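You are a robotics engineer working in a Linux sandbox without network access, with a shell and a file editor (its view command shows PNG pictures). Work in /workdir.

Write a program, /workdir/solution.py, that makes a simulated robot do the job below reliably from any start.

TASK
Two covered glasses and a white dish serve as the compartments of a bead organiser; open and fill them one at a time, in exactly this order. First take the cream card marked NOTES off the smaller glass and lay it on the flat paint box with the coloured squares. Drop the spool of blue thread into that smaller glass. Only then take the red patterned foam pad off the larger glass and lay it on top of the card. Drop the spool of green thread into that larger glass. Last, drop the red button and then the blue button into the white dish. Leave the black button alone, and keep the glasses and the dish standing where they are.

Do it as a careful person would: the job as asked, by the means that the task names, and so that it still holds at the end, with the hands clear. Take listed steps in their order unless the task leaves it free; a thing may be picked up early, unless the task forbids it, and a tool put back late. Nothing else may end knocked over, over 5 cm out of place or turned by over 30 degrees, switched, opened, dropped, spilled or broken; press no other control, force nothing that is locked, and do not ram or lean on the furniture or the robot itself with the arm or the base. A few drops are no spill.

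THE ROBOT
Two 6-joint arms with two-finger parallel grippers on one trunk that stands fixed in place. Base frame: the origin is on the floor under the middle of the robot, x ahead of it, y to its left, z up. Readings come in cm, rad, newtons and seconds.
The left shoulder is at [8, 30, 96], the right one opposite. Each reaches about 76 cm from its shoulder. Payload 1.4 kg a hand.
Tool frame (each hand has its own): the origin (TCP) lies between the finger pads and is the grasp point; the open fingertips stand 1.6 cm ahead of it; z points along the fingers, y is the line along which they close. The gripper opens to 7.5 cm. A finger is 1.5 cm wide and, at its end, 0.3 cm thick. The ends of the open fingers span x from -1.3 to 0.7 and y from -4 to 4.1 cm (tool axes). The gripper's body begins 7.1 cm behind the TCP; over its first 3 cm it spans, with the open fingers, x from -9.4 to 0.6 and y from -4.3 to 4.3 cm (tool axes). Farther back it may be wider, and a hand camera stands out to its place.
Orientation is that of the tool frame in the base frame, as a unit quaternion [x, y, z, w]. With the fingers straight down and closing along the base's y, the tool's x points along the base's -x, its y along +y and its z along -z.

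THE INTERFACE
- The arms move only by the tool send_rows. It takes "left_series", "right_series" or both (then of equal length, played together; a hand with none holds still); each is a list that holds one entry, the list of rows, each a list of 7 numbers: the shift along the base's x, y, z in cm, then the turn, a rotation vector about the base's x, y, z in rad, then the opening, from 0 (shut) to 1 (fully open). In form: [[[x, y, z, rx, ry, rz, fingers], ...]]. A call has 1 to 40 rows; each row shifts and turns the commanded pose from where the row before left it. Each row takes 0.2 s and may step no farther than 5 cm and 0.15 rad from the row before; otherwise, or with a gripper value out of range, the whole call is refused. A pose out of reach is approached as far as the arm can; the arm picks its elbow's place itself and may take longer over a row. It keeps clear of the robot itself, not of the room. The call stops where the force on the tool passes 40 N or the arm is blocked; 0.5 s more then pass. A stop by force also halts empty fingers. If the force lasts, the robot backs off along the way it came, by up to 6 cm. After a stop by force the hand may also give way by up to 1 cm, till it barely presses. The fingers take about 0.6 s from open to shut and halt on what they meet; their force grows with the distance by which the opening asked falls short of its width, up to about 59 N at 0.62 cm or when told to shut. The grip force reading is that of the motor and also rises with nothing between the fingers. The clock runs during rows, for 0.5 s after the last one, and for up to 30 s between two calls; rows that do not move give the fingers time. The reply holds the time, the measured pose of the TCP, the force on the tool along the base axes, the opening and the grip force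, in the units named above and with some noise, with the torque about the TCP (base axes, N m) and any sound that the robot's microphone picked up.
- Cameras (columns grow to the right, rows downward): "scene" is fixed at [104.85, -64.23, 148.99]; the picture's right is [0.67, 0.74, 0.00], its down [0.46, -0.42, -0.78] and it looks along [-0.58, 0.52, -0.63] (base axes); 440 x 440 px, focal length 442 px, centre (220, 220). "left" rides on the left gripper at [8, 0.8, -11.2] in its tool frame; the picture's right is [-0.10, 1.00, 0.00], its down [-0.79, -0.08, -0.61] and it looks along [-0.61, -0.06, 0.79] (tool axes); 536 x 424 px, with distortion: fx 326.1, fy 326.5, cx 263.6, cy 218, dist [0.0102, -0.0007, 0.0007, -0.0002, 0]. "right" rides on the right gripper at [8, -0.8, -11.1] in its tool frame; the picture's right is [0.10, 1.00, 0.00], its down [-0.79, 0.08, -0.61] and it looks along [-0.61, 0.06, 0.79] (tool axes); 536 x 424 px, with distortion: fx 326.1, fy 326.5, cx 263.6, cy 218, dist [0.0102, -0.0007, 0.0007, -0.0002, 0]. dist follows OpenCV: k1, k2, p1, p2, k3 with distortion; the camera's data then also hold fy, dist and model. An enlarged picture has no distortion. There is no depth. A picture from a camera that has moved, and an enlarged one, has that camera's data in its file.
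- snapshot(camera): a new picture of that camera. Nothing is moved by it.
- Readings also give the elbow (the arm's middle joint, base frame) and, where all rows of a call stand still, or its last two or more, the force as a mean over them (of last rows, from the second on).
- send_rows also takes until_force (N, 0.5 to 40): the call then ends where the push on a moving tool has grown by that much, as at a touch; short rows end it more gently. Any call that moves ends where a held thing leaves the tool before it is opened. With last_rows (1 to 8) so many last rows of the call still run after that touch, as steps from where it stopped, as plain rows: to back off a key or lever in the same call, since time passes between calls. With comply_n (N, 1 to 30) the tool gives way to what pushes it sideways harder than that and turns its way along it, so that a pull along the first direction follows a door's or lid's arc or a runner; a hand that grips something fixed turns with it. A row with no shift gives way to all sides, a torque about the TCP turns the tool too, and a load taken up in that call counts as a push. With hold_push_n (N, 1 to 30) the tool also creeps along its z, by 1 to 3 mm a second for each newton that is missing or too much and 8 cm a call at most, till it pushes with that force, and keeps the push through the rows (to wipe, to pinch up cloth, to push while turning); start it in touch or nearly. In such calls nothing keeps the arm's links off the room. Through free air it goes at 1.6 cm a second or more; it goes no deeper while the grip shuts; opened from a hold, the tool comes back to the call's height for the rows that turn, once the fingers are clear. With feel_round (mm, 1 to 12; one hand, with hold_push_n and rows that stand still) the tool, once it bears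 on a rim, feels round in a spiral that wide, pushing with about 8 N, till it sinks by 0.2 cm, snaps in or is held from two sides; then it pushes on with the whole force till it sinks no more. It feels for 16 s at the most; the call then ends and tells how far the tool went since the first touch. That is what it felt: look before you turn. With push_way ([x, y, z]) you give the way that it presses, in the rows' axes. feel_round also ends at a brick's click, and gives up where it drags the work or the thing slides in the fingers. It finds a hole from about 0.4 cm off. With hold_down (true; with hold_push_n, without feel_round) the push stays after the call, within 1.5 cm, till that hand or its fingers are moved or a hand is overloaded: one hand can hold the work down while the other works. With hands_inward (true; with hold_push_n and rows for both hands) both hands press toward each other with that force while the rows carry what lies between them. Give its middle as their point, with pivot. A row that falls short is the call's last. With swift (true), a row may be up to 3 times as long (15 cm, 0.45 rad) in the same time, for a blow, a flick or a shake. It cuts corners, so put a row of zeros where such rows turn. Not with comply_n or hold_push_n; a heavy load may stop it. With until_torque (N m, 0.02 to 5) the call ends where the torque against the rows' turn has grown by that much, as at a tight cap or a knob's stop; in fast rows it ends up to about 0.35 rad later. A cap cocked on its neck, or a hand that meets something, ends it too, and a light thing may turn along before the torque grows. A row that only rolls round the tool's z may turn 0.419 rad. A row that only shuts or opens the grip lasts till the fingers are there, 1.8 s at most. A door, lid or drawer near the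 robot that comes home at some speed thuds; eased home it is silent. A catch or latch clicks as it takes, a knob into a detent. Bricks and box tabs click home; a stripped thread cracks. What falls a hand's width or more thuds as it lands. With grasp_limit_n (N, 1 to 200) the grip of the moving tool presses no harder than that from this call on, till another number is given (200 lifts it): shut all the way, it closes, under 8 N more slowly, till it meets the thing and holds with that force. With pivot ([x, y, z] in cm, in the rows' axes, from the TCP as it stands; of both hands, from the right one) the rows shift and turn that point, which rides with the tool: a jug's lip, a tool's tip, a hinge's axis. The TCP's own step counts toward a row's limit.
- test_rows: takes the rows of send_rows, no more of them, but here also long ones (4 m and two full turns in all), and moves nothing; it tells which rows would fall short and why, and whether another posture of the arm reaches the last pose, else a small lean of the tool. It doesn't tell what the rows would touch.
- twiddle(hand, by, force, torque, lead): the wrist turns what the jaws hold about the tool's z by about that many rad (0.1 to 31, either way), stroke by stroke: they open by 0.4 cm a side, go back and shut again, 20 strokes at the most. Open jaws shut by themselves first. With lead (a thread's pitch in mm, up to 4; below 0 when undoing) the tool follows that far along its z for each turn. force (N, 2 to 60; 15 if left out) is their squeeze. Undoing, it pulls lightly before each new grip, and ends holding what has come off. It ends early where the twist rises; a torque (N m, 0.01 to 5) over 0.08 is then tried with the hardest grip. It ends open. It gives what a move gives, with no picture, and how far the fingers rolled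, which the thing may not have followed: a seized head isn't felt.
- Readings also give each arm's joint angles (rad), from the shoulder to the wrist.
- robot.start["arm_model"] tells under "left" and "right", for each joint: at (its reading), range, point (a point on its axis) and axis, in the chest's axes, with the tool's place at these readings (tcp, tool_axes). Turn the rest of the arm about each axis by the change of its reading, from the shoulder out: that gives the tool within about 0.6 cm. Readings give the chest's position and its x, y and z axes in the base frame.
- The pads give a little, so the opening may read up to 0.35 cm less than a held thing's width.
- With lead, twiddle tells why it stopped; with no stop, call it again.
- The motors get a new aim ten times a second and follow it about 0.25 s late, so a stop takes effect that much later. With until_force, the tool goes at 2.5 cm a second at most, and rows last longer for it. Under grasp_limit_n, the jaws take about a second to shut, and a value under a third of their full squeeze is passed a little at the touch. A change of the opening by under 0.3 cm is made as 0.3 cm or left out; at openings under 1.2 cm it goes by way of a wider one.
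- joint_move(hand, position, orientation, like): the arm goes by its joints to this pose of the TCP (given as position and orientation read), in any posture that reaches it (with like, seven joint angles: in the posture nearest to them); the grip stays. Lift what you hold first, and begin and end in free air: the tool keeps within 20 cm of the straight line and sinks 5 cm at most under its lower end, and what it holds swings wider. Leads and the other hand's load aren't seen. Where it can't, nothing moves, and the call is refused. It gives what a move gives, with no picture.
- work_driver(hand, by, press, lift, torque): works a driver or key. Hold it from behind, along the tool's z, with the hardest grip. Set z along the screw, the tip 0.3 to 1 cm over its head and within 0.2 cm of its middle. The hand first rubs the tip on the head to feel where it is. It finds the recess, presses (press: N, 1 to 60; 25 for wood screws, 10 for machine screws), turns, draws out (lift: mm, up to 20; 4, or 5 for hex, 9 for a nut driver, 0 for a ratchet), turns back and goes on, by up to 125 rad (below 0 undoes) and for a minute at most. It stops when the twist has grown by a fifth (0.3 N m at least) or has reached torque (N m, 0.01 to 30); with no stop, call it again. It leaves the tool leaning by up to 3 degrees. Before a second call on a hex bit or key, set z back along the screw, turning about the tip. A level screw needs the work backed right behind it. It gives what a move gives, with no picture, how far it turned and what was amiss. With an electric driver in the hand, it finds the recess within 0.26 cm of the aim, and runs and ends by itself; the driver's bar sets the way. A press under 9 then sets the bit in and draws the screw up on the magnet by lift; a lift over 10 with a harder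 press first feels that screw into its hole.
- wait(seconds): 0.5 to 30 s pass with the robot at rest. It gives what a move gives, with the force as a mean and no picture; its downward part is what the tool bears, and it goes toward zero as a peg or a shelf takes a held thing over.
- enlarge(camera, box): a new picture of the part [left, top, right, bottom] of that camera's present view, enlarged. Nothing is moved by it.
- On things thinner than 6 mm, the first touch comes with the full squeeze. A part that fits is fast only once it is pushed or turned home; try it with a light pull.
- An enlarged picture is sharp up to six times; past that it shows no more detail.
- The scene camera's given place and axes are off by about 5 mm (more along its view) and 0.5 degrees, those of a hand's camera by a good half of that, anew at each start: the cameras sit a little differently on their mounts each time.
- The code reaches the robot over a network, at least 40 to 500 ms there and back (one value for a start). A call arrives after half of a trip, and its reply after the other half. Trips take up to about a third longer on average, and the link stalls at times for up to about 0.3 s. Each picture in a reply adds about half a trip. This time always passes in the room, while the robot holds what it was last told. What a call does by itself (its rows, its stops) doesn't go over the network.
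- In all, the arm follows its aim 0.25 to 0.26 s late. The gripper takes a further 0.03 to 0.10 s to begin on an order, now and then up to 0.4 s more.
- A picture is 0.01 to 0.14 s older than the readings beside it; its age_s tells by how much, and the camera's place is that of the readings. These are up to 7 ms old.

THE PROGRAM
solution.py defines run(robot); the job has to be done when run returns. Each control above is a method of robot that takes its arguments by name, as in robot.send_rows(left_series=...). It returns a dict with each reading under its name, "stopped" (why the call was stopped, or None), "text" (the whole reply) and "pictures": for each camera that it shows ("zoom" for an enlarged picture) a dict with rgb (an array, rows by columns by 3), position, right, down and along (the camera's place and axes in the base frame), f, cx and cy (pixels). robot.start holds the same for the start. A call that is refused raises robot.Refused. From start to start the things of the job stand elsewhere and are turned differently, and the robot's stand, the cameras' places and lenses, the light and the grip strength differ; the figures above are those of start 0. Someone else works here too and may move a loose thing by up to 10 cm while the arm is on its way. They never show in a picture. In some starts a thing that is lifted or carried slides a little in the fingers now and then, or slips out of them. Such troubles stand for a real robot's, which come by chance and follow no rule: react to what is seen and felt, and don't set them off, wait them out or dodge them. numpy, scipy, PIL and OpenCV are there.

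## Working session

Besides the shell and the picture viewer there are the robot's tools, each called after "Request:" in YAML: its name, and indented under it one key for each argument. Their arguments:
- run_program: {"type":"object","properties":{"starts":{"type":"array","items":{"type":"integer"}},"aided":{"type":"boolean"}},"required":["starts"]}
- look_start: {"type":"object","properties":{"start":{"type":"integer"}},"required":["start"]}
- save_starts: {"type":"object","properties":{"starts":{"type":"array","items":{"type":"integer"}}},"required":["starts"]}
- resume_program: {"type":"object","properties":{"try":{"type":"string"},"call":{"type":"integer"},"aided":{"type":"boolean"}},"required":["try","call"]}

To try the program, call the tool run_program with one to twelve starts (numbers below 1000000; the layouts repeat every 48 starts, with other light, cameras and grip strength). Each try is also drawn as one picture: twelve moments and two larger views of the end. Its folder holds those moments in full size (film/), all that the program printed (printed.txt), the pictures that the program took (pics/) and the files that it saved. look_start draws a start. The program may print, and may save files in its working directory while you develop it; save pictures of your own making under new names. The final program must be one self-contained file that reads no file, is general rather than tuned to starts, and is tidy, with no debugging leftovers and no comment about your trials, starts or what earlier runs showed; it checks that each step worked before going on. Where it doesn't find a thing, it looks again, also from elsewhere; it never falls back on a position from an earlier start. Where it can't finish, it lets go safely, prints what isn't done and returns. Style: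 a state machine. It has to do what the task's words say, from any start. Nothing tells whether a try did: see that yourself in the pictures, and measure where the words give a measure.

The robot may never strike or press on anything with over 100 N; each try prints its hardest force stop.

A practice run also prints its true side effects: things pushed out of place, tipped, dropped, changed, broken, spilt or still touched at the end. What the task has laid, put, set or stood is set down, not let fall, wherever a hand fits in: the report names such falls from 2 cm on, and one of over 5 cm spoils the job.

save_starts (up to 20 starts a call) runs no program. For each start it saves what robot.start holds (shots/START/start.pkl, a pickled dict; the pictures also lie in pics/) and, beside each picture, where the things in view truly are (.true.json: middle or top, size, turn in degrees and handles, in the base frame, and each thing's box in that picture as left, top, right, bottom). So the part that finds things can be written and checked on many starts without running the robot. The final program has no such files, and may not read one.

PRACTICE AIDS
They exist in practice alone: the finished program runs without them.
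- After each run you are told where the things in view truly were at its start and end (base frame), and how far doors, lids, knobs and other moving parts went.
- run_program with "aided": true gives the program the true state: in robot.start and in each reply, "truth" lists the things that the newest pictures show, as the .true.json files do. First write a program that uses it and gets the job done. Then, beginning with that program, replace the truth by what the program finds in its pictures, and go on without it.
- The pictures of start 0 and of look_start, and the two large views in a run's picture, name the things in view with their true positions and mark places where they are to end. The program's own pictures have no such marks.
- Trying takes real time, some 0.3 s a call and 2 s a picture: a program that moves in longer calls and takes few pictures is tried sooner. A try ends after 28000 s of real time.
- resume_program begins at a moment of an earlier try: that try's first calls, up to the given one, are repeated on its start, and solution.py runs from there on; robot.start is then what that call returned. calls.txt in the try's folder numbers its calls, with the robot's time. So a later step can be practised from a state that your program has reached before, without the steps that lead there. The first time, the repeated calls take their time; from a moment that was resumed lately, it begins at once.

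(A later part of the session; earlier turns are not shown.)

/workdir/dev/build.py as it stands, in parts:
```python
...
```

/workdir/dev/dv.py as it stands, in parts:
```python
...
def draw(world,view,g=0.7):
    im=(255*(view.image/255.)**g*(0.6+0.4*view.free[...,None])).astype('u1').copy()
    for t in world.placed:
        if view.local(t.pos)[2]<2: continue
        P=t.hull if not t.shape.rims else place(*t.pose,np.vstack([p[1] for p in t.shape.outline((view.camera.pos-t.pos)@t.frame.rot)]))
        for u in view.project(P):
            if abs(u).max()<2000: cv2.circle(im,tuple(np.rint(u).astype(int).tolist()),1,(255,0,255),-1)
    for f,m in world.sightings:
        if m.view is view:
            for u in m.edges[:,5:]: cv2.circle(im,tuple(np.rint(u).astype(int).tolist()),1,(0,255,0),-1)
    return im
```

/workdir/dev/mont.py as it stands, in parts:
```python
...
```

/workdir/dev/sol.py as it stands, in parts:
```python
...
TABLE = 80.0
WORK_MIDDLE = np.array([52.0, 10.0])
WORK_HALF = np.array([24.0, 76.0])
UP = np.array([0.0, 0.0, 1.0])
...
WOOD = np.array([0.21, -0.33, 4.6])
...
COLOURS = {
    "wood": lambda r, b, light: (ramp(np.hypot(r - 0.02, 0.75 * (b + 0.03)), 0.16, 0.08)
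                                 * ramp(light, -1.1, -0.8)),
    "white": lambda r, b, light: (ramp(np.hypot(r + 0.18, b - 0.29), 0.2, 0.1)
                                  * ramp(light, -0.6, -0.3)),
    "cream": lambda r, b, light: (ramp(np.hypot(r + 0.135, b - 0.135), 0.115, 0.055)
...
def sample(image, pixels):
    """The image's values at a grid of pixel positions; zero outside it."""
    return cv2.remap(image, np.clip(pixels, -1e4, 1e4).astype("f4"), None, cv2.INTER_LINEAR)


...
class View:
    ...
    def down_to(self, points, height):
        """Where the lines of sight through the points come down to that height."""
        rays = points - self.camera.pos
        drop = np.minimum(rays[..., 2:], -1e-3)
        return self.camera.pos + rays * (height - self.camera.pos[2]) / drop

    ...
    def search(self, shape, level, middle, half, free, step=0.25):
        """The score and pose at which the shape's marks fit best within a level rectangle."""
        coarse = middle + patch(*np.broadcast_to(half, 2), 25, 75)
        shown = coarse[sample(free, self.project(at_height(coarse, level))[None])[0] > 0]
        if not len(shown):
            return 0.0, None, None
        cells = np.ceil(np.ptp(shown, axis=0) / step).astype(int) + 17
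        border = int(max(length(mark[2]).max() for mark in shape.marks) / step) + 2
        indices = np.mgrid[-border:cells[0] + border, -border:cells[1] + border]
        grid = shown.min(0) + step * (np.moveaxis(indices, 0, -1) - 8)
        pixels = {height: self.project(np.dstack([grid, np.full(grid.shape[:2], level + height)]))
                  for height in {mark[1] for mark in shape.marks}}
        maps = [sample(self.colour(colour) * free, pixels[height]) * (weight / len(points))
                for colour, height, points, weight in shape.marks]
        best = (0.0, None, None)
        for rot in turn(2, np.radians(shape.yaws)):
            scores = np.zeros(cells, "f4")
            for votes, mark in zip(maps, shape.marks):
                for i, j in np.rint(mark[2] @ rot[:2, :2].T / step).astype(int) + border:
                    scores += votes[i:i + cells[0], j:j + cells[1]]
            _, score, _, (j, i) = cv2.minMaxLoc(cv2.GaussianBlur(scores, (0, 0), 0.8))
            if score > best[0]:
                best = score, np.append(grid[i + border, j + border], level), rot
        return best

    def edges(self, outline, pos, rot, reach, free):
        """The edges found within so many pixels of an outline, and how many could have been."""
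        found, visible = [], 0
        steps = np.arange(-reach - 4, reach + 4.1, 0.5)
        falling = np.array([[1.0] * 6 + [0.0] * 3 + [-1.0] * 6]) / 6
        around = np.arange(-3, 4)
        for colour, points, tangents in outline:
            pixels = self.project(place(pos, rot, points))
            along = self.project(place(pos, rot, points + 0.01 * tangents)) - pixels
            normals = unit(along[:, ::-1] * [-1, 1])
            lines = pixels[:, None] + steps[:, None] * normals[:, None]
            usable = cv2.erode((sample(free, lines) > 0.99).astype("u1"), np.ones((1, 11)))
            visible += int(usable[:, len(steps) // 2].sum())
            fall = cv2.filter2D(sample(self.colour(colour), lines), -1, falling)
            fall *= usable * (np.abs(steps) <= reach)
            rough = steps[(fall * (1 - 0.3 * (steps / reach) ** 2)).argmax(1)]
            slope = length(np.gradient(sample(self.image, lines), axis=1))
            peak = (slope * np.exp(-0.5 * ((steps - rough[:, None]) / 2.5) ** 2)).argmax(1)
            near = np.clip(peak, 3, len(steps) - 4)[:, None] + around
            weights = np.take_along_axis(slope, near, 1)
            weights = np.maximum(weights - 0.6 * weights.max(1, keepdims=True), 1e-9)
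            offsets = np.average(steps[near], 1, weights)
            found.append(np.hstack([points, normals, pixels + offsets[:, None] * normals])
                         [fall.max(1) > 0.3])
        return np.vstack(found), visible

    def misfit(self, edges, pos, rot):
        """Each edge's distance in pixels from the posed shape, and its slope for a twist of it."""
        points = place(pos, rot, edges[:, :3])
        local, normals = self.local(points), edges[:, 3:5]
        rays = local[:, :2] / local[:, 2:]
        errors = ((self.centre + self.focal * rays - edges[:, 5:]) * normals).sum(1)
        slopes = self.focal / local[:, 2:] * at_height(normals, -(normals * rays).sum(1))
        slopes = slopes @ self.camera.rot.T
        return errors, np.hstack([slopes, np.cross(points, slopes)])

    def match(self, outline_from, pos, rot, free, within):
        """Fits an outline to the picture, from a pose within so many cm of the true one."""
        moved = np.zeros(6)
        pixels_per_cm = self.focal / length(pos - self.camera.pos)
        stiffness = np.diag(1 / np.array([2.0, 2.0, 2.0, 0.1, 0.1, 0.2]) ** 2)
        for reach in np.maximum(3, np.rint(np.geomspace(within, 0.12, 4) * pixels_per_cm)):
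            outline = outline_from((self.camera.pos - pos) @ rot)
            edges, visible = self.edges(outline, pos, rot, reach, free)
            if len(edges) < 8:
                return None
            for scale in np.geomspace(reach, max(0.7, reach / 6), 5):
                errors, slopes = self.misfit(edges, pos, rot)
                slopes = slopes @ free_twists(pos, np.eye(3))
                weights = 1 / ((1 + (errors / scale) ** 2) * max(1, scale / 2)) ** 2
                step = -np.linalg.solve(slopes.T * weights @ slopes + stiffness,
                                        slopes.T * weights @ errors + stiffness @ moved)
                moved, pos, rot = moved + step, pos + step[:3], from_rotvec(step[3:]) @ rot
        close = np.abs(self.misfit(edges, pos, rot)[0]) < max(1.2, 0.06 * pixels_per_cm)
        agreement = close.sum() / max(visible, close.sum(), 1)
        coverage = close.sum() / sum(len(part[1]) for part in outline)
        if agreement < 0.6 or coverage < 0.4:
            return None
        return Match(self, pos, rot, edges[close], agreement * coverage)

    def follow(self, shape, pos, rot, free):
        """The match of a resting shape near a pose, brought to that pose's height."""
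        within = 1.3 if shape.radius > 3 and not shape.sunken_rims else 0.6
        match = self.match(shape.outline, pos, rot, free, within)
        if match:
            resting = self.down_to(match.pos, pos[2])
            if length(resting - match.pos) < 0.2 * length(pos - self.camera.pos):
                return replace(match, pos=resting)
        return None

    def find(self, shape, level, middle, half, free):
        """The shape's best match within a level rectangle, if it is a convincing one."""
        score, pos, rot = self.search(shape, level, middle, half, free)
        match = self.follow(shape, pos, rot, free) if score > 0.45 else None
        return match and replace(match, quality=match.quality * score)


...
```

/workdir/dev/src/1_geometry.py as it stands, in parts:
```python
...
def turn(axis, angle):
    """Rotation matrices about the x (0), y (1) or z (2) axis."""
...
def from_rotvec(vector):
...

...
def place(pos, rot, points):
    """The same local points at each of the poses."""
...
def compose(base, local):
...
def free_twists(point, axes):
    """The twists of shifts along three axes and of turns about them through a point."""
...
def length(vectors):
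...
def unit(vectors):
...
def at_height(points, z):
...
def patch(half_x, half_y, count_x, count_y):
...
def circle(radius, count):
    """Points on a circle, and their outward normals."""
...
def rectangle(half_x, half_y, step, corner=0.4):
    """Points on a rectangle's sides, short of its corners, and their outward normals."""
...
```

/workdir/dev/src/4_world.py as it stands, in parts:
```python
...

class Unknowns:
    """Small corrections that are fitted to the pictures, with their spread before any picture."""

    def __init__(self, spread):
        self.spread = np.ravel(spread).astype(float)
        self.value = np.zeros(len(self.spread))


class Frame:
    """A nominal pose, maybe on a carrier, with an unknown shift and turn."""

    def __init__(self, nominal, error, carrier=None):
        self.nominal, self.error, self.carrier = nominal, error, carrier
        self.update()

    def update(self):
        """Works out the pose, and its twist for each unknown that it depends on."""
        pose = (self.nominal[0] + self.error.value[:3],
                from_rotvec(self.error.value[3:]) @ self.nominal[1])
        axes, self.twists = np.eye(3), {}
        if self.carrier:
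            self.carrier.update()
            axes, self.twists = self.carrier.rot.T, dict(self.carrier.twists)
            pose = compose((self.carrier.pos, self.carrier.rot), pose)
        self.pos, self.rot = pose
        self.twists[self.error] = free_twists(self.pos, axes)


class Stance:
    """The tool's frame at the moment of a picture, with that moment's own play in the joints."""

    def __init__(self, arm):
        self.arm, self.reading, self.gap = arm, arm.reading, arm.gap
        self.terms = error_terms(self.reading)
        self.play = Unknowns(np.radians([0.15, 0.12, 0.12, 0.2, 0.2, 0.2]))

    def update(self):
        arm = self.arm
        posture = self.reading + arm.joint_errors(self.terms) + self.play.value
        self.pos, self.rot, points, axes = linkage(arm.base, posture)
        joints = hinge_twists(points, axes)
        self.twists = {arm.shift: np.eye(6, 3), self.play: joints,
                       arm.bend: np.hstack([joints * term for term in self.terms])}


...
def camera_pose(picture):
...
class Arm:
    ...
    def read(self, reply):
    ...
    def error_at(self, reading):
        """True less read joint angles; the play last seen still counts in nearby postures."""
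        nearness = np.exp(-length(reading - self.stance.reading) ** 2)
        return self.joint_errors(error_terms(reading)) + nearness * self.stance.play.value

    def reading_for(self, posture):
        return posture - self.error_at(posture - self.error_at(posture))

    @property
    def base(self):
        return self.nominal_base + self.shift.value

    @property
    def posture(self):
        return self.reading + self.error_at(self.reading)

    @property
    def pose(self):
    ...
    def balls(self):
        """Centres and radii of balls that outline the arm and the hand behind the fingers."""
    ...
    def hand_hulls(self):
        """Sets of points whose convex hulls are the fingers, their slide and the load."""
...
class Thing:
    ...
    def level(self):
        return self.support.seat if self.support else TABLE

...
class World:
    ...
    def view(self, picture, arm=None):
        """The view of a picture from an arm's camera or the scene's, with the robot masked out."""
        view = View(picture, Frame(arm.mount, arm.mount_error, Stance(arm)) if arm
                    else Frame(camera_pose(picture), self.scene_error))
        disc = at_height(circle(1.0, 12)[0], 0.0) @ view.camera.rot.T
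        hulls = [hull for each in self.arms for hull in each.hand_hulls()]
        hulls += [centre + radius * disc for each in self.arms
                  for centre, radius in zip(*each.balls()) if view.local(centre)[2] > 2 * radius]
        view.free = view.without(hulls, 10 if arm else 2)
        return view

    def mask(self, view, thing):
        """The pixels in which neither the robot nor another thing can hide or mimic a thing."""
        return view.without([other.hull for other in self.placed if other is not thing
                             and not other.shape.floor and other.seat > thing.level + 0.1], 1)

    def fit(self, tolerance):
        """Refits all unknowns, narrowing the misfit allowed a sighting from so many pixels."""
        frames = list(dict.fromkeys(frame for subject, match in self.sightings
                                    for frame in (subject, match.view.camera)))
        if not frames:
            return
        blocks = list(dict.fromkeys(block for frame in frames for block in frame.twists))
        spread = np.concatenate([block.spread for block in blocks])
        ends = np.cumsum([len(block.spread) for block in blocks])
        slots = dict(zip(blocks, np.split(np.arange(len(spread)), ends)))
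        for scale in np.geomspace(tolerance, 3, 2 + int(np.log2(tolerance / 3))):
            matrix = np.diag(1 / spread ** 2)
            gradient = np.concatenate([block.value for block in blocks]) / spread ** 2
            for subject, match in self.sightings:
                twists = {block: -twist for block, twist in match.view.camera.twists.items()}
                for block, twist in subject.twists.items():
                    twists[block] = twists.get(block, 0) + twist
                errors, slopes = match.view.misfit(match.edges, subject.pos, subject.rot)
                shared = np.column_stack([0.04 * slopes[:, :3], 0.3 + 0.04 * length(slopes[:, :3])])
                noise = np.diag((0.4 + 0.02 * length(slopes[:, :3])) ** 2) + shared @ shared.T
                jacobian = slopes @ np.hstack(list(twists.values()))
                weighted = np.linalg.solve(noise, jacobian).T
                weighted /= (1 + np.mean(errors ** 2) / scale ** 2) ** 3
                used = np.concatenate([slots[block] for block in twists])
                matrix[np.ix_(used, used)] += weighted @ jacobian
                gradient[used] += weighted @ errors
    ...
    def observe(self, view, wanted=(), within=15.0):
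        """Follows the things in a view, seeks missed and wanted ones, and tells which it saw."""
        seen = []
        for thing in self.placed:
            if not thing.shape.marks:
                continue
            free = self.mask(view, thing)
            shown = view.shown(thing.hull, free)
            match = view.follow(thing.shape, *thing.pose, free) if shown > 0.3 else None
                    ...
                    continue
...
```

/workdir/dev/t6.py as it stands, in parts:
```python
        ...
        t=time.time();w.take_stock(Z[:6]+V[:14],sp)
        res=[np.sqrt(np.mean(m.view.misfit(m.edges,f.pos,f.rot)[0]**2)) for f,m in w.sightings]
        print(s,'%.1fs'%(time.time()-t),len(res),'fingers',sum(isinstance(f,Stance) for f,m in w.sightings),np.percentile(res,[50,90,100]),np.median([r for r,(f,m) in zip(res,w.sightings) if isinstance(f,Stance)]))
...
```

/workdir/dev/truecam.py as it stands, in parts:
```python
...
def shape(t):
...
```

```bash
cd /workdir; J=/tmp/bash_jobs.1000/d07c6d4e74ed; cat $J/stdout $J/stderr; top -bn1 | head -12; free -g; pkill -INT -f dev/t6.py; sleep 3; cat $J/stdout $J/stderr
```

```text
881 lines
top - 09:06:49 up  1:00,  0 users,  load average: 4.05, 3.19, 1.80
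Tasks: 82 total, 3 running, 77 sleep, 2 d-sleep, 0 stopped, 0 zombie
%Cpu(s):  0.0 us, 93.5 sy,  0.0 ni,  0.0 id,  5.7 wa,  0.0 hi,  0.7 si,  0.0 st 
MiB Mem :   3984.7 total,     81.1 free,   3903.7 used,     29.3 buff/cache     
MiB Swap:      0.0 total,      0.0 free,      0.0 used.     81.1 avail Mem 

  PID USER      PR  NI    VIRT    RES    SHR S  %CPU  %MEM     TIME+ COMMAND
   51 root      20   0       0      0      0 R  72.2   0.0  10:53.71 kswapd0
  444 root      20   0   21588  11332    992 D  29.4   0.3   2:48.54 python3.13
 2408 agent     20   0 4328592   3.7g     28 D  13.7  95.5   4:23.79 python3.13
 2428 agent     20   0    8484   3020    768 R   7.2   0.1   0:21.33 top
  356 root       0 -20       0      0      0 R   1.2   0.0   0:23.93 kworker/1+
               total        used        free      shared  buff/cache   available
Mem:               3           3           0           0           0           0
Swap:              0           0           0
881 lines
0 3.4s 53 fingers 14 [ 0.49  4.97 21.81] 0.3901099340061171
0 2.5s 54 fingers 14 [ 0.43  1.32 15.89] 0.4083966785273945
{'foam pa': ([-8.3, 5.9], 1), 'card': ([-6.0, 11.2], 2), 'paint b': ([-0.1, 0.5], 8), 'white d': ([-0.1, 0.5], 3), 'blue sp': ([-0.3, 0.7], 7), 'green s': ([0.2, 0.3], 4), 'red but': ([-0.0, 0.4], 5), 'blue bu': ([-0.1, 0.5], 6), 'black b': ([-0.2, 0.9], 4), 'smaller': ([-6.0, 11.2], 0), 'larger ': ([-8.3, 5.9], 0)}
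[-1.69  0.97  0.34] [ 0.13  0.05 -0.49 -2.37 -0.09 -2.48] [-0.21 -0.27  0.06] [0.18 0.15 0.19]
[1.45 0.3  0.06] [ 0.43  0.18  0.59  3.39 -1.19 -0.21] [-0.32  0.12 -0.09] [ 0.1   0.3  -0.14]
2:0.08 3:0.20 2:0.12 3:0.16 2:0.20 1:0.19 1:0.04 2:0.08 1:0.00 2:0.10 2:0.15 4:0.15 2:0.21 3:0.20 1:0.07 3:0.17 2:0.09 3:0.04 4:0.10!paint box0.6 2:0.16 2:0.03 1:0.10 3:0.19!white dish1.1 2:0.18!white dish1.1 1:0.21 3:0.31 2:0.09 1:0.18 5:0.19 3:0.15 0:0.00 3:0.10 3:0.13 1:0.05 0.10s
4 3.2s 52 fingers 14 [ 0.42  3.15 14.23] 0.48242962191457395
4 2.6s 52 fingers 14 [ 0.47  1.53 15.31] 0.46460140371190084
{'foam pa': ([-9.0, -3.6], 1), 'card': ([-6.7, 0.9], 2), 'paint b': ([-0.0, -0.1], 8), 'white d': ([-0.2, 0.2], 1), 'blue sp': ([0.1, -0.1], 4), 'green s': ([-0.1, 0.1], 4), 'red but': ([-0.1, 0.1], 4), 'blue bu': ([-0.0, -0.0], 9), 'black b': ([0.1, -0.1], 5), 'smaller': ([-6.7, 0.9], 0), 'larger ': ([-9.0, -3.6], 0)}
[-0.7   0.07  0.14] [ 0.22 -0.33 -0.34 -1.29  0.17 -1.62] [ 0.6   0.13 -0.73] [-0.21 -0.26 -0.01]
[ 0.8   0.54 -0.3 ] [ 0.42  0.31 -0.3   2.7  -2.39  0.24] [-0.13 -0.15  0.19] [ 0.05 -0.13  0.01]
3:0.18 1:0.28 1:0.13 3:0.16 1:0.20 2:0.14!paint box0.1 1:0.06 1:0.06 3:0.13 0:0.00 0:0.00 2:0.07 1:0.09 1:0.15 2:0.25!white dish0.7 2:0.11 2:0.10 1:0.07 1:0.04!blue button0.9 0:0.00 4:0.04!blue button1.1 2:0.22!blue spool0.4 1:0.09 2:0.14 1:0.08 3:0.03 2:0.07 2:0.19 4:0.07!white dish0.5 3:0.22 3:0.06 3:0.17 3:0.10 2:0.09 0.11s
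12 3.1s 45 fingers 13 [ 0.43  1.33 11.83] 0.4647980165196861
12 2.4s 52 fingers 13 [ 0.48  1.03 10.68] 0.5000809473731379
{'foam pa': ([-6.2, -8.4], 1), 'card': ([-5.3, -4.2], 2), 'paint b': ([0.1, -0.0], 8), 'white d': ([0.4, 0.0], 3), 'blue sp': ([0.1, 0.0], 3), 'green s': ([0.1, 0.0], 8), 'red but': ([0.1, 0.0], 3), 'blue bu': ([0.1, -0.0], 10), 'black b': ([-27.5, -47.9], 1), 'smaller': ([-5.3, -4.2], 0), 'larger ': ([-6.2, -8.4], 0)}
[-1.59 -0.72 -0.01] [ 0.23 -0.32 -0.27 -2.99  0.97  3.36] [ 0.17  0.19 -0.47] [ 0.26 -0.03  0.39]
[-0.92  0.08 -0.11] [-1.05  0.14 -0.48 -1.81  2.22 -1.9 ] [-0.13  0.15  0.13] [ 0.16 -0.06  0.12]
1:0.29 3:0.17 0:0.00 2:0.53 0:0.00 1:0.19 0:0.00 0:0.00 4:0.21 4:0.12 1:0.08 1:0.12 2:0.12 0:0.00 1:0.13 2:0.18 2:0.13 1:0.13 3:0.07 3:0.19 2:0.14 1:0.06 3:0.10 3:0.19 0:0.00 3:0.18 2:0.10 0:0.00 5:0.14 4:0.04 2:0.22 3:0.18 4:0.16 3:0.22 0.10s
26 3.1s 50 fingers 13 [ 0.59  1.63 46.53] 0.5706887816698802
26 2.6s 49 fingers 13 [ 0.6   1.77 11.79] 0.5654679485286561
{'foam pa': ([-6.7, -1.3], 1), 'card': ([-5.5, 3.8], 2), 'paint b': ([-0.2, 0.5], 7), 'white d': ([-0.0, 0.6], 4), 'blue sp': ([-0.4, 0.4], 3), 'green s': ([-0.0, 0.5], 7), 'red but': ([-0.0, 0.6], 2), 'blue bu': ([-0.2, 0.4], 7), 'black b': ([-0.5, 0.6], 3), 'smaller': ([-5.5, 3.8], 0), 'larger ': ([-6.7, -1.3], 0)}
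[-0.17  0.44 -0.13] [ 0.27 -0.06 -0.15  1.5  -0.44  0.97] [-0.07 -0.14 -0.23] [ 0.07  0.16 -0.13]
[ 0.79  0.18 -0.5 ] [ 0.03 -0.73  0.56  1.49  1.24 -3.05] [-0.21  0.32  0.4 ] [-0.07  0.12 -0.12]
Traceback (most recent call last):
  File "/workdir/dev/t6.py", line 19, in <module>
    seen=w.observe(v);out.append('%d:%.2f'%(len(seen),length(v.camera.carrier.pos-p))+''.join('!'+x.name+'%.1f'%length(x.pos-f.pos) for x,f in zip(w.things,fr) if x.frame is not f))
  File "/workdir/dev/sol.py", line 868, in observe
    match = view.find(thing.shape, thing.level, thing.pos[:2], within, free)
  File "/workdir/dev/sol.py", line 565, in find
    score, pos, rot = self.search(shape, level, middle, half, free)
                      ~~~~~~~~~~~^^^^^^^^^^^^^^^^^^^^^^^^^^^^^^^^^^
  File "/workdir/dev/sol.py", line 487, in search
    scores += votes[i:i + cells[0], j:j + cells[1]]
    ^^^^^^
KeyboardInterrupt
```

```bash
cd /workdir && cat > dev/src/3_vision.py <<'EOF'
# ---------------------------------------------------------------------------------------------
# Vision
# ---------------------------------------------------------------------------------------------

class Unknowns:
    """Small corrections that are fitted to the pictures, with their spread before any picture."""

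    def __init__(self, spread):
        self.spread = np.ravel(spread).astype(float)
        self.value = np.zeros(len(self.spread))


class Frame:
    """A nominal pose, maybe on a carrier, with an unknown shift and turn."""

    def __init__(self, nominal, error, carrier=None):
        self.nominal, self.error, self.carrier = nominal, error, carrier
        self.update()

    def update(self):
        """Works out the pose, and its twist for each unknown that it depends on."""
        pose = (self.nominal[0] + self.error.value[:3],
                from_rotvec(self.error.value[3:]) @ self.nominal[1])
        axes, self.twists = np.eye(3), {}
        if self.carrier:
            self.carrier.update()
            axes, self.twists = self.carrier.rot.T, dict(self.carrier.twists)
            pose = compose((self.carrier.pos, self.carrier.rot), pose)
        self.pos, self.rot = pose
        self.twists[self.error] = free_twists(self.pos, axes)


class Camera(Frame):
    """The pinhole camera of one picture."""

    def __init__(self, picture, nominal, error, carrier=None):
        super().__init__(nominal, error, carrier)
        self.focal = picture["f"]
        self.centre = np.array([picture["cx"], picture["cy"]]) - 0.5

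    def local(self, points):
        return (points - self.pos) @ self.rot

    def project(self, points):
        local = self.local(points)
        return self.centre + self.focal * local[..., :2] / np.maximum(local[..., 2:], 0.01)

    def down_to(self, points, height):
        """Where the lines of sight through the points come down to that height."""
        rays = points - self.pos
        return self.pos + rays * (height - self.pos[2]) / np.minimum(rays[..., 2:], -1e-3)

    def misfit(self, edges, pos, rot):
        """Each edge's distance in pixels from the posed shape, and its slope for a twist of it."""
        points = place(pos, rot, edges[:, :3])
        local, normals = self.local(points), edges[:, 3:5]
        rays = local[:, :2] / local[:, 2:]
        errors = ((self.centre + self.focal * rays - edges[:, 5:]) * normals).sum(1)
        slopes = at_height(normals, -(normals * rays).sum(1)) @ self.rot.T
        slopes *= self.focal / local[:, 2:]
        return errors, np.hstack([slopes, np.cross(points, slopes)])


@dataclass(eq=False)
class Match:
    """An outline fitted to a picture; each edge is (local point, normal, pixel)."""
    camera: Camera
    pos: np.ndarray
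    rot: np.ndarray
    edges: np.ndarray
    quality: float


def sample(image, pixels):
    """The image's values at a grid of pixel positions; zero outside it."""
    return cv2.remap(image, np.clip(pixels, -1e4, 1e4).astype("f4"), None, cv2.INTER_LINEAR)


class View:
    """One picture, freed of distortion, with the convex hulls of some point sets masked out."""

    def __init__(self, picture, camera, hulls, margin):
        self.camera = camera
        rgb = np.asarray(picture["rgb"], "u1")
        if "dist" in picture:
            ideal, lens = (np.array([[camera.focal, 0, camera.centre[0]],
                                     [0, focal_y, camera.centre[1]], [0, 0, 1]])
                           for focal_y in (camera.focal, picture["fy"]))
            maps = cv2.initUndistortRectifyMap(lens, np.array(picture["dist"]), None, ideal,
                                               rgb.shape[1::-1], cv2.CV_32FC1)
            rgb = cv2.remap(rgb, *maps, cv2.INTER_CUBIC, borderMode=cv2.BORDER_REPLICATE)
        self.image = cv2.GaussianBlur(rgb.astype("f4"), (0, 0), 0.8)
        self.free = np.ones(rgb.shape[:2], "f4")
        self.free = self.without(hulls, margin)
        red, green, blue = np.log(self.image + 6).transpose(2, 0, 1)
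        self.hues = np.dstack([red - green, blue - green, (red + green + blue) / 3])
        self.hues -= self.wood_hues()

    def wood_hues(self):
        """The usual hues of the bare table in this picture."""
        camera = self.camera
        rows, columns = np.mgrid[2:self.free.shape[0]:5, 2:self.free.shape[1]:5].reshape(2, -1)
        rays = at_height((np.column_stack([columns, rows]) - camera.centre) / camera.focal, 1.0)
        points = camera.down_to(place(camera.pos, camera.rot, rays), TABLE)
        hues = cv2.blur(self.hues, (5, 5))[rows, columns]
        wooden = (np.abs(hues[:, :2] - WOOD[:2]) < 0.11).all(1) & (self.free[rows, columns] > 0)
        wooden &= (np.abs(points[:, :2] - WORK_MIDDLE) < WORK_HALF - 8).all(1)
        return np.median(hues[wooden], 0) if wooden.sum() > 50 else WOOD

    def colour(self, name, pixels):
        return COLOURS[name](*sample(self.hues, pixels).transpose(2, 0, 1)).astype("f4")

    def without(self, hulls, margin):
        """The mask of free pixels, less those near the convex hulls of some point sets."""
        free = self.free.copy()
        for points in hulls:
            if self.camera.local(points)[:, 2].min() > 1.5:
                corners = cv2.convexHull(np.rint(self.camera.project(points)).astype("i4"))
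                cv2.fillConvexPoly(free, corners, 0)
                cv2.polylines(free, [corners], True, 0, 2 * margin + 1)
        return free

    def shown(self, points, free):
        """Which of the points lie on free pixels."""
        return sample(free, self.camera.project(points)[None])[0] > 0.5

    def search(self, shape, level, middle, half, free, step=0.25):
        """The score and pose at which the shape's marks fit best within a level rectangle."""
        area = middle + patch(*np.broadcast_to(half, 2), 25, 75)
        area = area[self.shown(at_height(area, level), free)]
        best = (0.0, None, None)
        if not len(area):
            return best
        cells = np.ceil(np.ptp(area, axis=0) / step).astype(int) + 9
        border = int(max(length(mark[2]).max() for mark in shape.marks) / step) + 2
        indices = np.mgrid[-border:cells[0] + border, -border:cells[1] + border]
        grid = area.min(0) + step * (np.moveaxis(indices, 0, -1) - 4)
        grid = np.dstack([grid, np.full(grid.shape[:2], level)])
        pixels = {height: self.camera.project(grid + height * UP)
                  for height in {mark[1] for mark in shape.marks}}
        maps = [self.colour(colour, pixels[height]) * sample(free, pixels[height])
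                * (weight / len(points)) for colour, height, points, weight in shape.marks]
        for rot in turn(2, np.radians(shape.yaws)):
            scores = np.zeros(cells, "f4")
            for votes, mark in zip(maps, shape.marks):
                for i, j in np.rint(mark[2] @ rot[:2, :2].T / step).astype(int) + border:
                    scores += votes[i:i + cells[0], j:j + cells[1]]
            _, score, _, (j, i) = cv2.minMaxLoc(cv2.GaussianBlur(scores, (0, 0), 0.8))
            if score > best[0]:
                best = score, grid[i + border, j + border].copy(), rot
        return best

    def edges(self, outline, pos, rot, reach, free):
        """The edges found within so many pixels of an outline, and how many could have been."""
        found, visible = [], 0
        steps = np.arange(-reach - 4, reach + 4.1, 0.5)
        falling = np.array([[1.0] * 6 + [0.0] * 3 + [-1.0] * 6]) / 6
        for colour, points, tangents in outline:
            pixels = self.camera.project(place(pos, rot, points))
            along = self.camera.project(place(pos, rot, points + 0.01 * tangents)) - pixels
            normals = unit(along[:, ::-1] * [-1, 1])
            lines = pixels[:, None] + steps[:, None] * normals[:, None]
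            usable = cv2.erode((sample(free, lines) > 0.99).astype("u1"), np.ones((1, 11)))
            visible += int(usable[:, len(steps) // 2].sum())
            fall = cv2.filter2D(self.colour(colour, lines), -1, falling)
            fall *= usable * (np.abs(steps) <= reach)
            rough = steps[(fall * (1 - 0.3 * (steps / reach) ** 2)).argmax(1)]
            slope = length(np.gradient(sample(self.image, lines), axis=1))
            peak = (slope * np.exp(-0.5 * ((steps - rough[:, None]) / 2.5) ** 2)).argmax(1)
            near = np.clip(peak, 3, len(steps) - 4)[:, None] + np.arange(-3, 4)
            weights = np.take_along_axis(slope, near, 1)
            weights = np.maximum(weights - 0.6 * weights.max(1, keepdims=True), 1e-9)
            offsets = np.average(steps[near], 1, weights)
            found.append(np.hstack([points, normals, pixels + offsets[:, None] * normals])
                         [fall.max(1) > 0.3])
        return np.vstack(found), visible

    def match(self, outline_from, pos, rot, free, within):
        """Fits an outline to the picture, from a pose within so many cm of the true one."""
        camera, moved = self.camera, np.zeros(6)
        pixels_per_cm = camera.focal / max(length(pos - camera.pos), 5)
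        stiffness = np.diag(1 / np.array([2.0, 2.0, 2.0, 0.1, 0.1, 0.2]) ** 2)
        for reach in np.maximum(3, np.rint(np.geomspace(within, 0.12, 4) * pixels_per_cm)):
            outline = outline_from((camera.pos - pos) @ rot)
            edges, visible = self.edges(outline, pos, rot, reach, free)
            if len(edges) < 8:
                return None
            for scale in np.geomspace(reach, max(0.7, reach / 6), 5):
                errors, slopes = camera.misfit(edges, pos, rot)
                slopes = slopes @ free_twists(pos, np.eye(3))
                weights = 1 / ((1 + (errors / scale) ** 2) * max(1, scale / 2)) ** 2
                step = -np.linalg.solve(slopes.T * weights @ slopes + stiffness,
                                        slopes.T * weights @ errors + stiffness @ moved)
                moved, pos, rot = moved + step, pos + step[:3], from_rotvec(step[3:]) @ rot
        close = np.abs(camera.misfit(edges, pos, rot)[0]) < max(1.2, 0.06 * pixels_per_cm)
        agreement = close.sum() / max(visible, close.sum(), 1)
        coverage = close.sum() / sum(len(part[1]) for part in outline)
        if agreement < 0.6 or coverage < 0.4:
            return None
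        return Match(camera, pos, rot, edges[close], agreement * coverage)

    def follow(self, shape, pos, rot, free):
        """The match of a resting shape near a pose, brought to that pose's height."""
        within = 1.3 if shape.radius > 3 and not shape.sunken_rims else 0.6
        match = self.match(shape.outline, pos, rot, free, within)
        if match:
            resting = self.camera.down_to(match.pos, pos[2])
            if length(resting - match.pos) < 0.2 * length(pos - self.camera.pos):
                return replace(match, pos=resting)
        return None

    def find(self, shape, level, middle, half, free):
        """The shape's best match within a level rectangle, if it is a convincing one."""
        score, pos, rot = self.search(shape, level, middle, half, free)
        match = self.follow(shape, pos, rot, free) if score > 0.45 else None
        return match and replace(match, quality=match.quality * score)
EOF
python - <<'EOF'
p='/workdir/dev/src/4_world.py';s=open(p).read()
a=s.index("class Unknowns");b=s.index("class Stance");s=s[:a]+s[b:]
s=s.replace("match.view.camera","match.camera").replace("match.view.misfit","match.camera.misfit")
a=s.index("        view = View(picture, Frame");b=s.index("    def mask")
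s=s[:a]+'''        camera = (Camera(picture, arm.mount, arm.mount_error, Stance(arm)) if arm
                  else Camera(picture, camera_pose(picture), self.scene_error))
        disc = at_height(circle(1.0, 12)[0], 0.0) @ camera.rot.T
        hulls = [hull for each in self.arms for hull in each.hand_hulls()]
        hulls += [centre + radius * disc for each in self.arms
                  for centre, radius in zip(*each.balls()) if camera.local(centre)[2] > 2 * radius]
        return View(picture, camera, hulls, 10 if arm else 2)

'''+s[b:]
a=s.index("        return self.support.seat if");b=s.index("    @property\n    def pos(")
s=s[:a]+'''        """The height of its underside: on the table, or on or in its support."""
        if not self.support:
            return TABLE
        vessel = self.support.shape
        inside = vessel.floor and self.shape.radius < vessel.radius
        return self.support.level + vessel.floor if inside else self.support.top

    @property
    def top(self):
        return self.level + self.shape.height

'''+s[b:]
s=s.replace("other.seat","other.top").replace("view.shown(thing.hull, free)","view.shown(thing.hull, free).mean()")
open(p,'w').write(s)
EOF
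sed -i 's/view\.local/view.camera.local/;s/view\.project/view.camera.project/;s/m\.view is view/m.camera is view.camera/' dev/dv.py; sed -i 's/m\.view\.misfit/m.camera.misfit/' dev/t6.py
python dev/build.py; (ulimit -v 3000000; timeout 300 python dev/t6.py)
```

```text
885 lines
0 2.6s 61 fingers 14 [0.47 1.19 5.31] 0.42994536964419827
0 2.6s 69 fingers 14 [0.51 1.28 6.98] 0.4357108167354383
{'foam pa': ([-0.4, 0.3], 9), 'card': ([-0.6, 0.5], 9), 'paint b': ([-0.5, 0.3], 9), 'white d': ([-0.6, 0.2], 3), 'blue sp': ([-0.7, 0.5], 7), 'green s': ([-0.4, 0.2], 4), 'red but': ([-0.5, 0.2], 5), 'blue bu': ([-0.5, 0.3], 5), 'black b': ([-0.7, 0.5], 4), 'smaller': ([-0.6, 0.5], 0), 'larger ': ([-0.4, 0.3], 0)}
[-1.98  0.79 -0.09] [-0.34 -0.02 -0.5  -2.35  0.33 -2.79] [-0.17 -0.27  0.07] [ 0.16 -0.07  0.17]
[ 0.94  0.27 -0.03] [ 0.25  0.33  0.21  3.67 -1.16 -0.15] [-0.32  0.12 -0.09] [ 0.1   0.32 -0.15]
3:0.07 4:0.17 3:0.11 3:0.15 3:0.21 2:0.18 2:0.05 3:0.07 2:0.05 2:0.09!card1.2 3:0.16!card1.5 5:0.14 3:0.22 4:0.26!white dish0.4 2:0.10 4:0.19 3:0.11 4:0.03 4:0.05!white dish0.3 3:0.18 2:0.04 2:0.13 5:0.14 3:0.18 2:0.22 4:0.14 3:0.11 2:0.18 6:0.10!paint box0.7!white dish1.1 3:0.20 1:0.14 4:0.17 4:0.07 2:0.07 0.08s
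4 2.4s 62 fingers 14 [0.5  1.37 5.33] 0.48979298550383454
4 2.4s 65 fingers 14 [0.5  1.72 3.76] 0.4403498573261323
{'foam pa': ([-0.3, 0.1], 7), 'card': ([-0.3, -0.0], 8), 'paint b': ([-0.3, -0.0], 9), 'white d': ([12.8, 33.7], 1), 'blue sp': ([-0.3, -0.1], 5), 'green s': ([-0.2, 0.2], 4), 'red but': ([-0.3, 0.2], 4), 'blue bu': ([-0.3, 0.0], 8), 'black b': ([-0.4, -0.1], 5), 'smaller': ([-0.3, -0.0], 0), 'larger ': ([-0.3, 0.1], 0)}
[-1.43  0.19 -0.21] [ 0.22 -0.23 -0.12 -2.22 -0.02 -2.01] [ 0.64  0.13 -0.72] [-0.22 -0.45 -0.02]
[ 0.54  0.55 -0.31] [ 0.42  0.37 -0.33  2.54 -2.41  0.21] [-0.12 -0.17  0.21] [-0.04 -0.16 -0.01]
4:0.15 2:0.25 2:0.12 3:0.08 2:0.38 4:0.22!card0.4!blue spool0.1 2:0.10 1:0.05 4:0.08 2:0.16 2:0.10 5:0.10 2:0.05 2:0.19 2:0.35!foam pad0.4 3:0.11 3:0.14 2:0.06 1:0.02!blue button1.0 1:0.15 4:0.08!blue button1.1 4:0.18 2:0.12 3:0.13 1:0.05 2:0.08 2:0.03 3:0.21 5:0.09 3:0.23 5:0.07 5:0.13 5:0.03 3:0.14 0.09s
12 2.2s 54 fingers 13 [ 0.52  2.11 17.23] 0.47142727954929603
12 2.3s 58 fingers 13 [0.48 1.37 1.75] 0.4825679389327281
{'foam pa': ([0.0, -0.1], 5), 'card': ([0.0, -0.1], 3), 'paint b': ([0.0, -0.2], 9), 'white d': ([0.2, -0.2], 3), 'blue sp': ([0.0, -0.1], 3), 'green s': ([-0.0, -0.1], 8), 'red but': ([-0.1, -0.2], 3), 'blue bu': ([-0.1, -0.1], 10), 'black b': ([-27.7, -48.0], 1), 'smaller': ([0.0, -0.1], 0), 'larger ': ([0.0, -0.1], 0)}
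[-1.65 -0.57 -0.01] [-0.08 -0.09 -0.83 -2.62  1.01  3.31] [ 0.17  0.16 -0.48] [0.19 0.01 0.32]
[-0.83 -0.03  0.25] [-0.94  0.4  -0.81 -1.18  1.96 -2.08] [-0.13  0.16  0.13] [ 0.2  -0.05  0.16]
2:0.28 4:0.17 1:0.08 1:0.07 1:0.04 3:0.25!card0.1 2:0.07 0:0.00 5:0.18 5:0.06!card0.2!paint box0.4 2:0.06 2:0.12 3:0.14 1:0.14!card4.3 0:0.00 3:0.15 3:0.14 2:0.11 4:0.11 4:0.14!foam pad0.3 2:0.07 2:0.11 4:0.17 4:0.19 1:0.39!card2.6 4:0.13 4:0.13 1:0.09 6:0.17 4:0.13 3:0.21 5:0.19 5:0.17 4:0.09 0.08s
26 2.3s 67 fingers 13 [0.62 1.9  3.82] 0.5767806727276371
26 2.3s 67 fingers 13 [0.6  2.11 4.26] 0.5861028051715516
{'foam pa': ([-0.1, 0.2], 9), 'card': ([-0.2, 0.2], 10), 'paint b': ([-0.1, 0.2], 7), 'white d': ([-0.2, 0.2], 4), 'blue sp': ([-0.2, 0.1], 6), 'green s': ([-0.1, 0.2], 6), 'red but': ([-0.2, 0.3], 2), 'blue bu': ([-0.1, 0.1], 7), 'black b': ([-0.3, 0.2], 3), 'smaller': ([-0.2, 0.2], 0), 'larger ': ([-0.1, 0.2], 0)}
[0.26 0.22 0.05] [ 0.21  0.01  0.54  0.98 -0.75  0.44] [-0.05 -0.14 -0.24] [ 0.05  0.1  -0.16]
[ 0.51  0.   -0.6 ] [-0.06 -0.58 -0.05  1.69  1.12 -2.83] [-0.21  0.32  0.42] [-0.1   0.13 -0.11]
3:0.12 4:0.13!paint box0.3!blue spool0.3 2:0.08 3:0.04 1:0.07 3:0.10 3:0.14 3:0.07 2:0.10 4:0.14 3:0.06 3:0.06 3:0.08 2:0.15 3:0.40!foam pad1.2!white dish1.1!green spool0.7 1:0.15 3:0.06 3:0.10!foam pad1.2!white dish1.2 2:0.18 4:0.14 1:0.13 2:0.13 2:0.17 2:0.04 2:0.13 4:0.14!card0.4 5:0.05!white dish0.6 4:0.18 3:0.07 4:0.11 2:0.11 2:0.09 2:0.09 2:0.03 0.08s
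```

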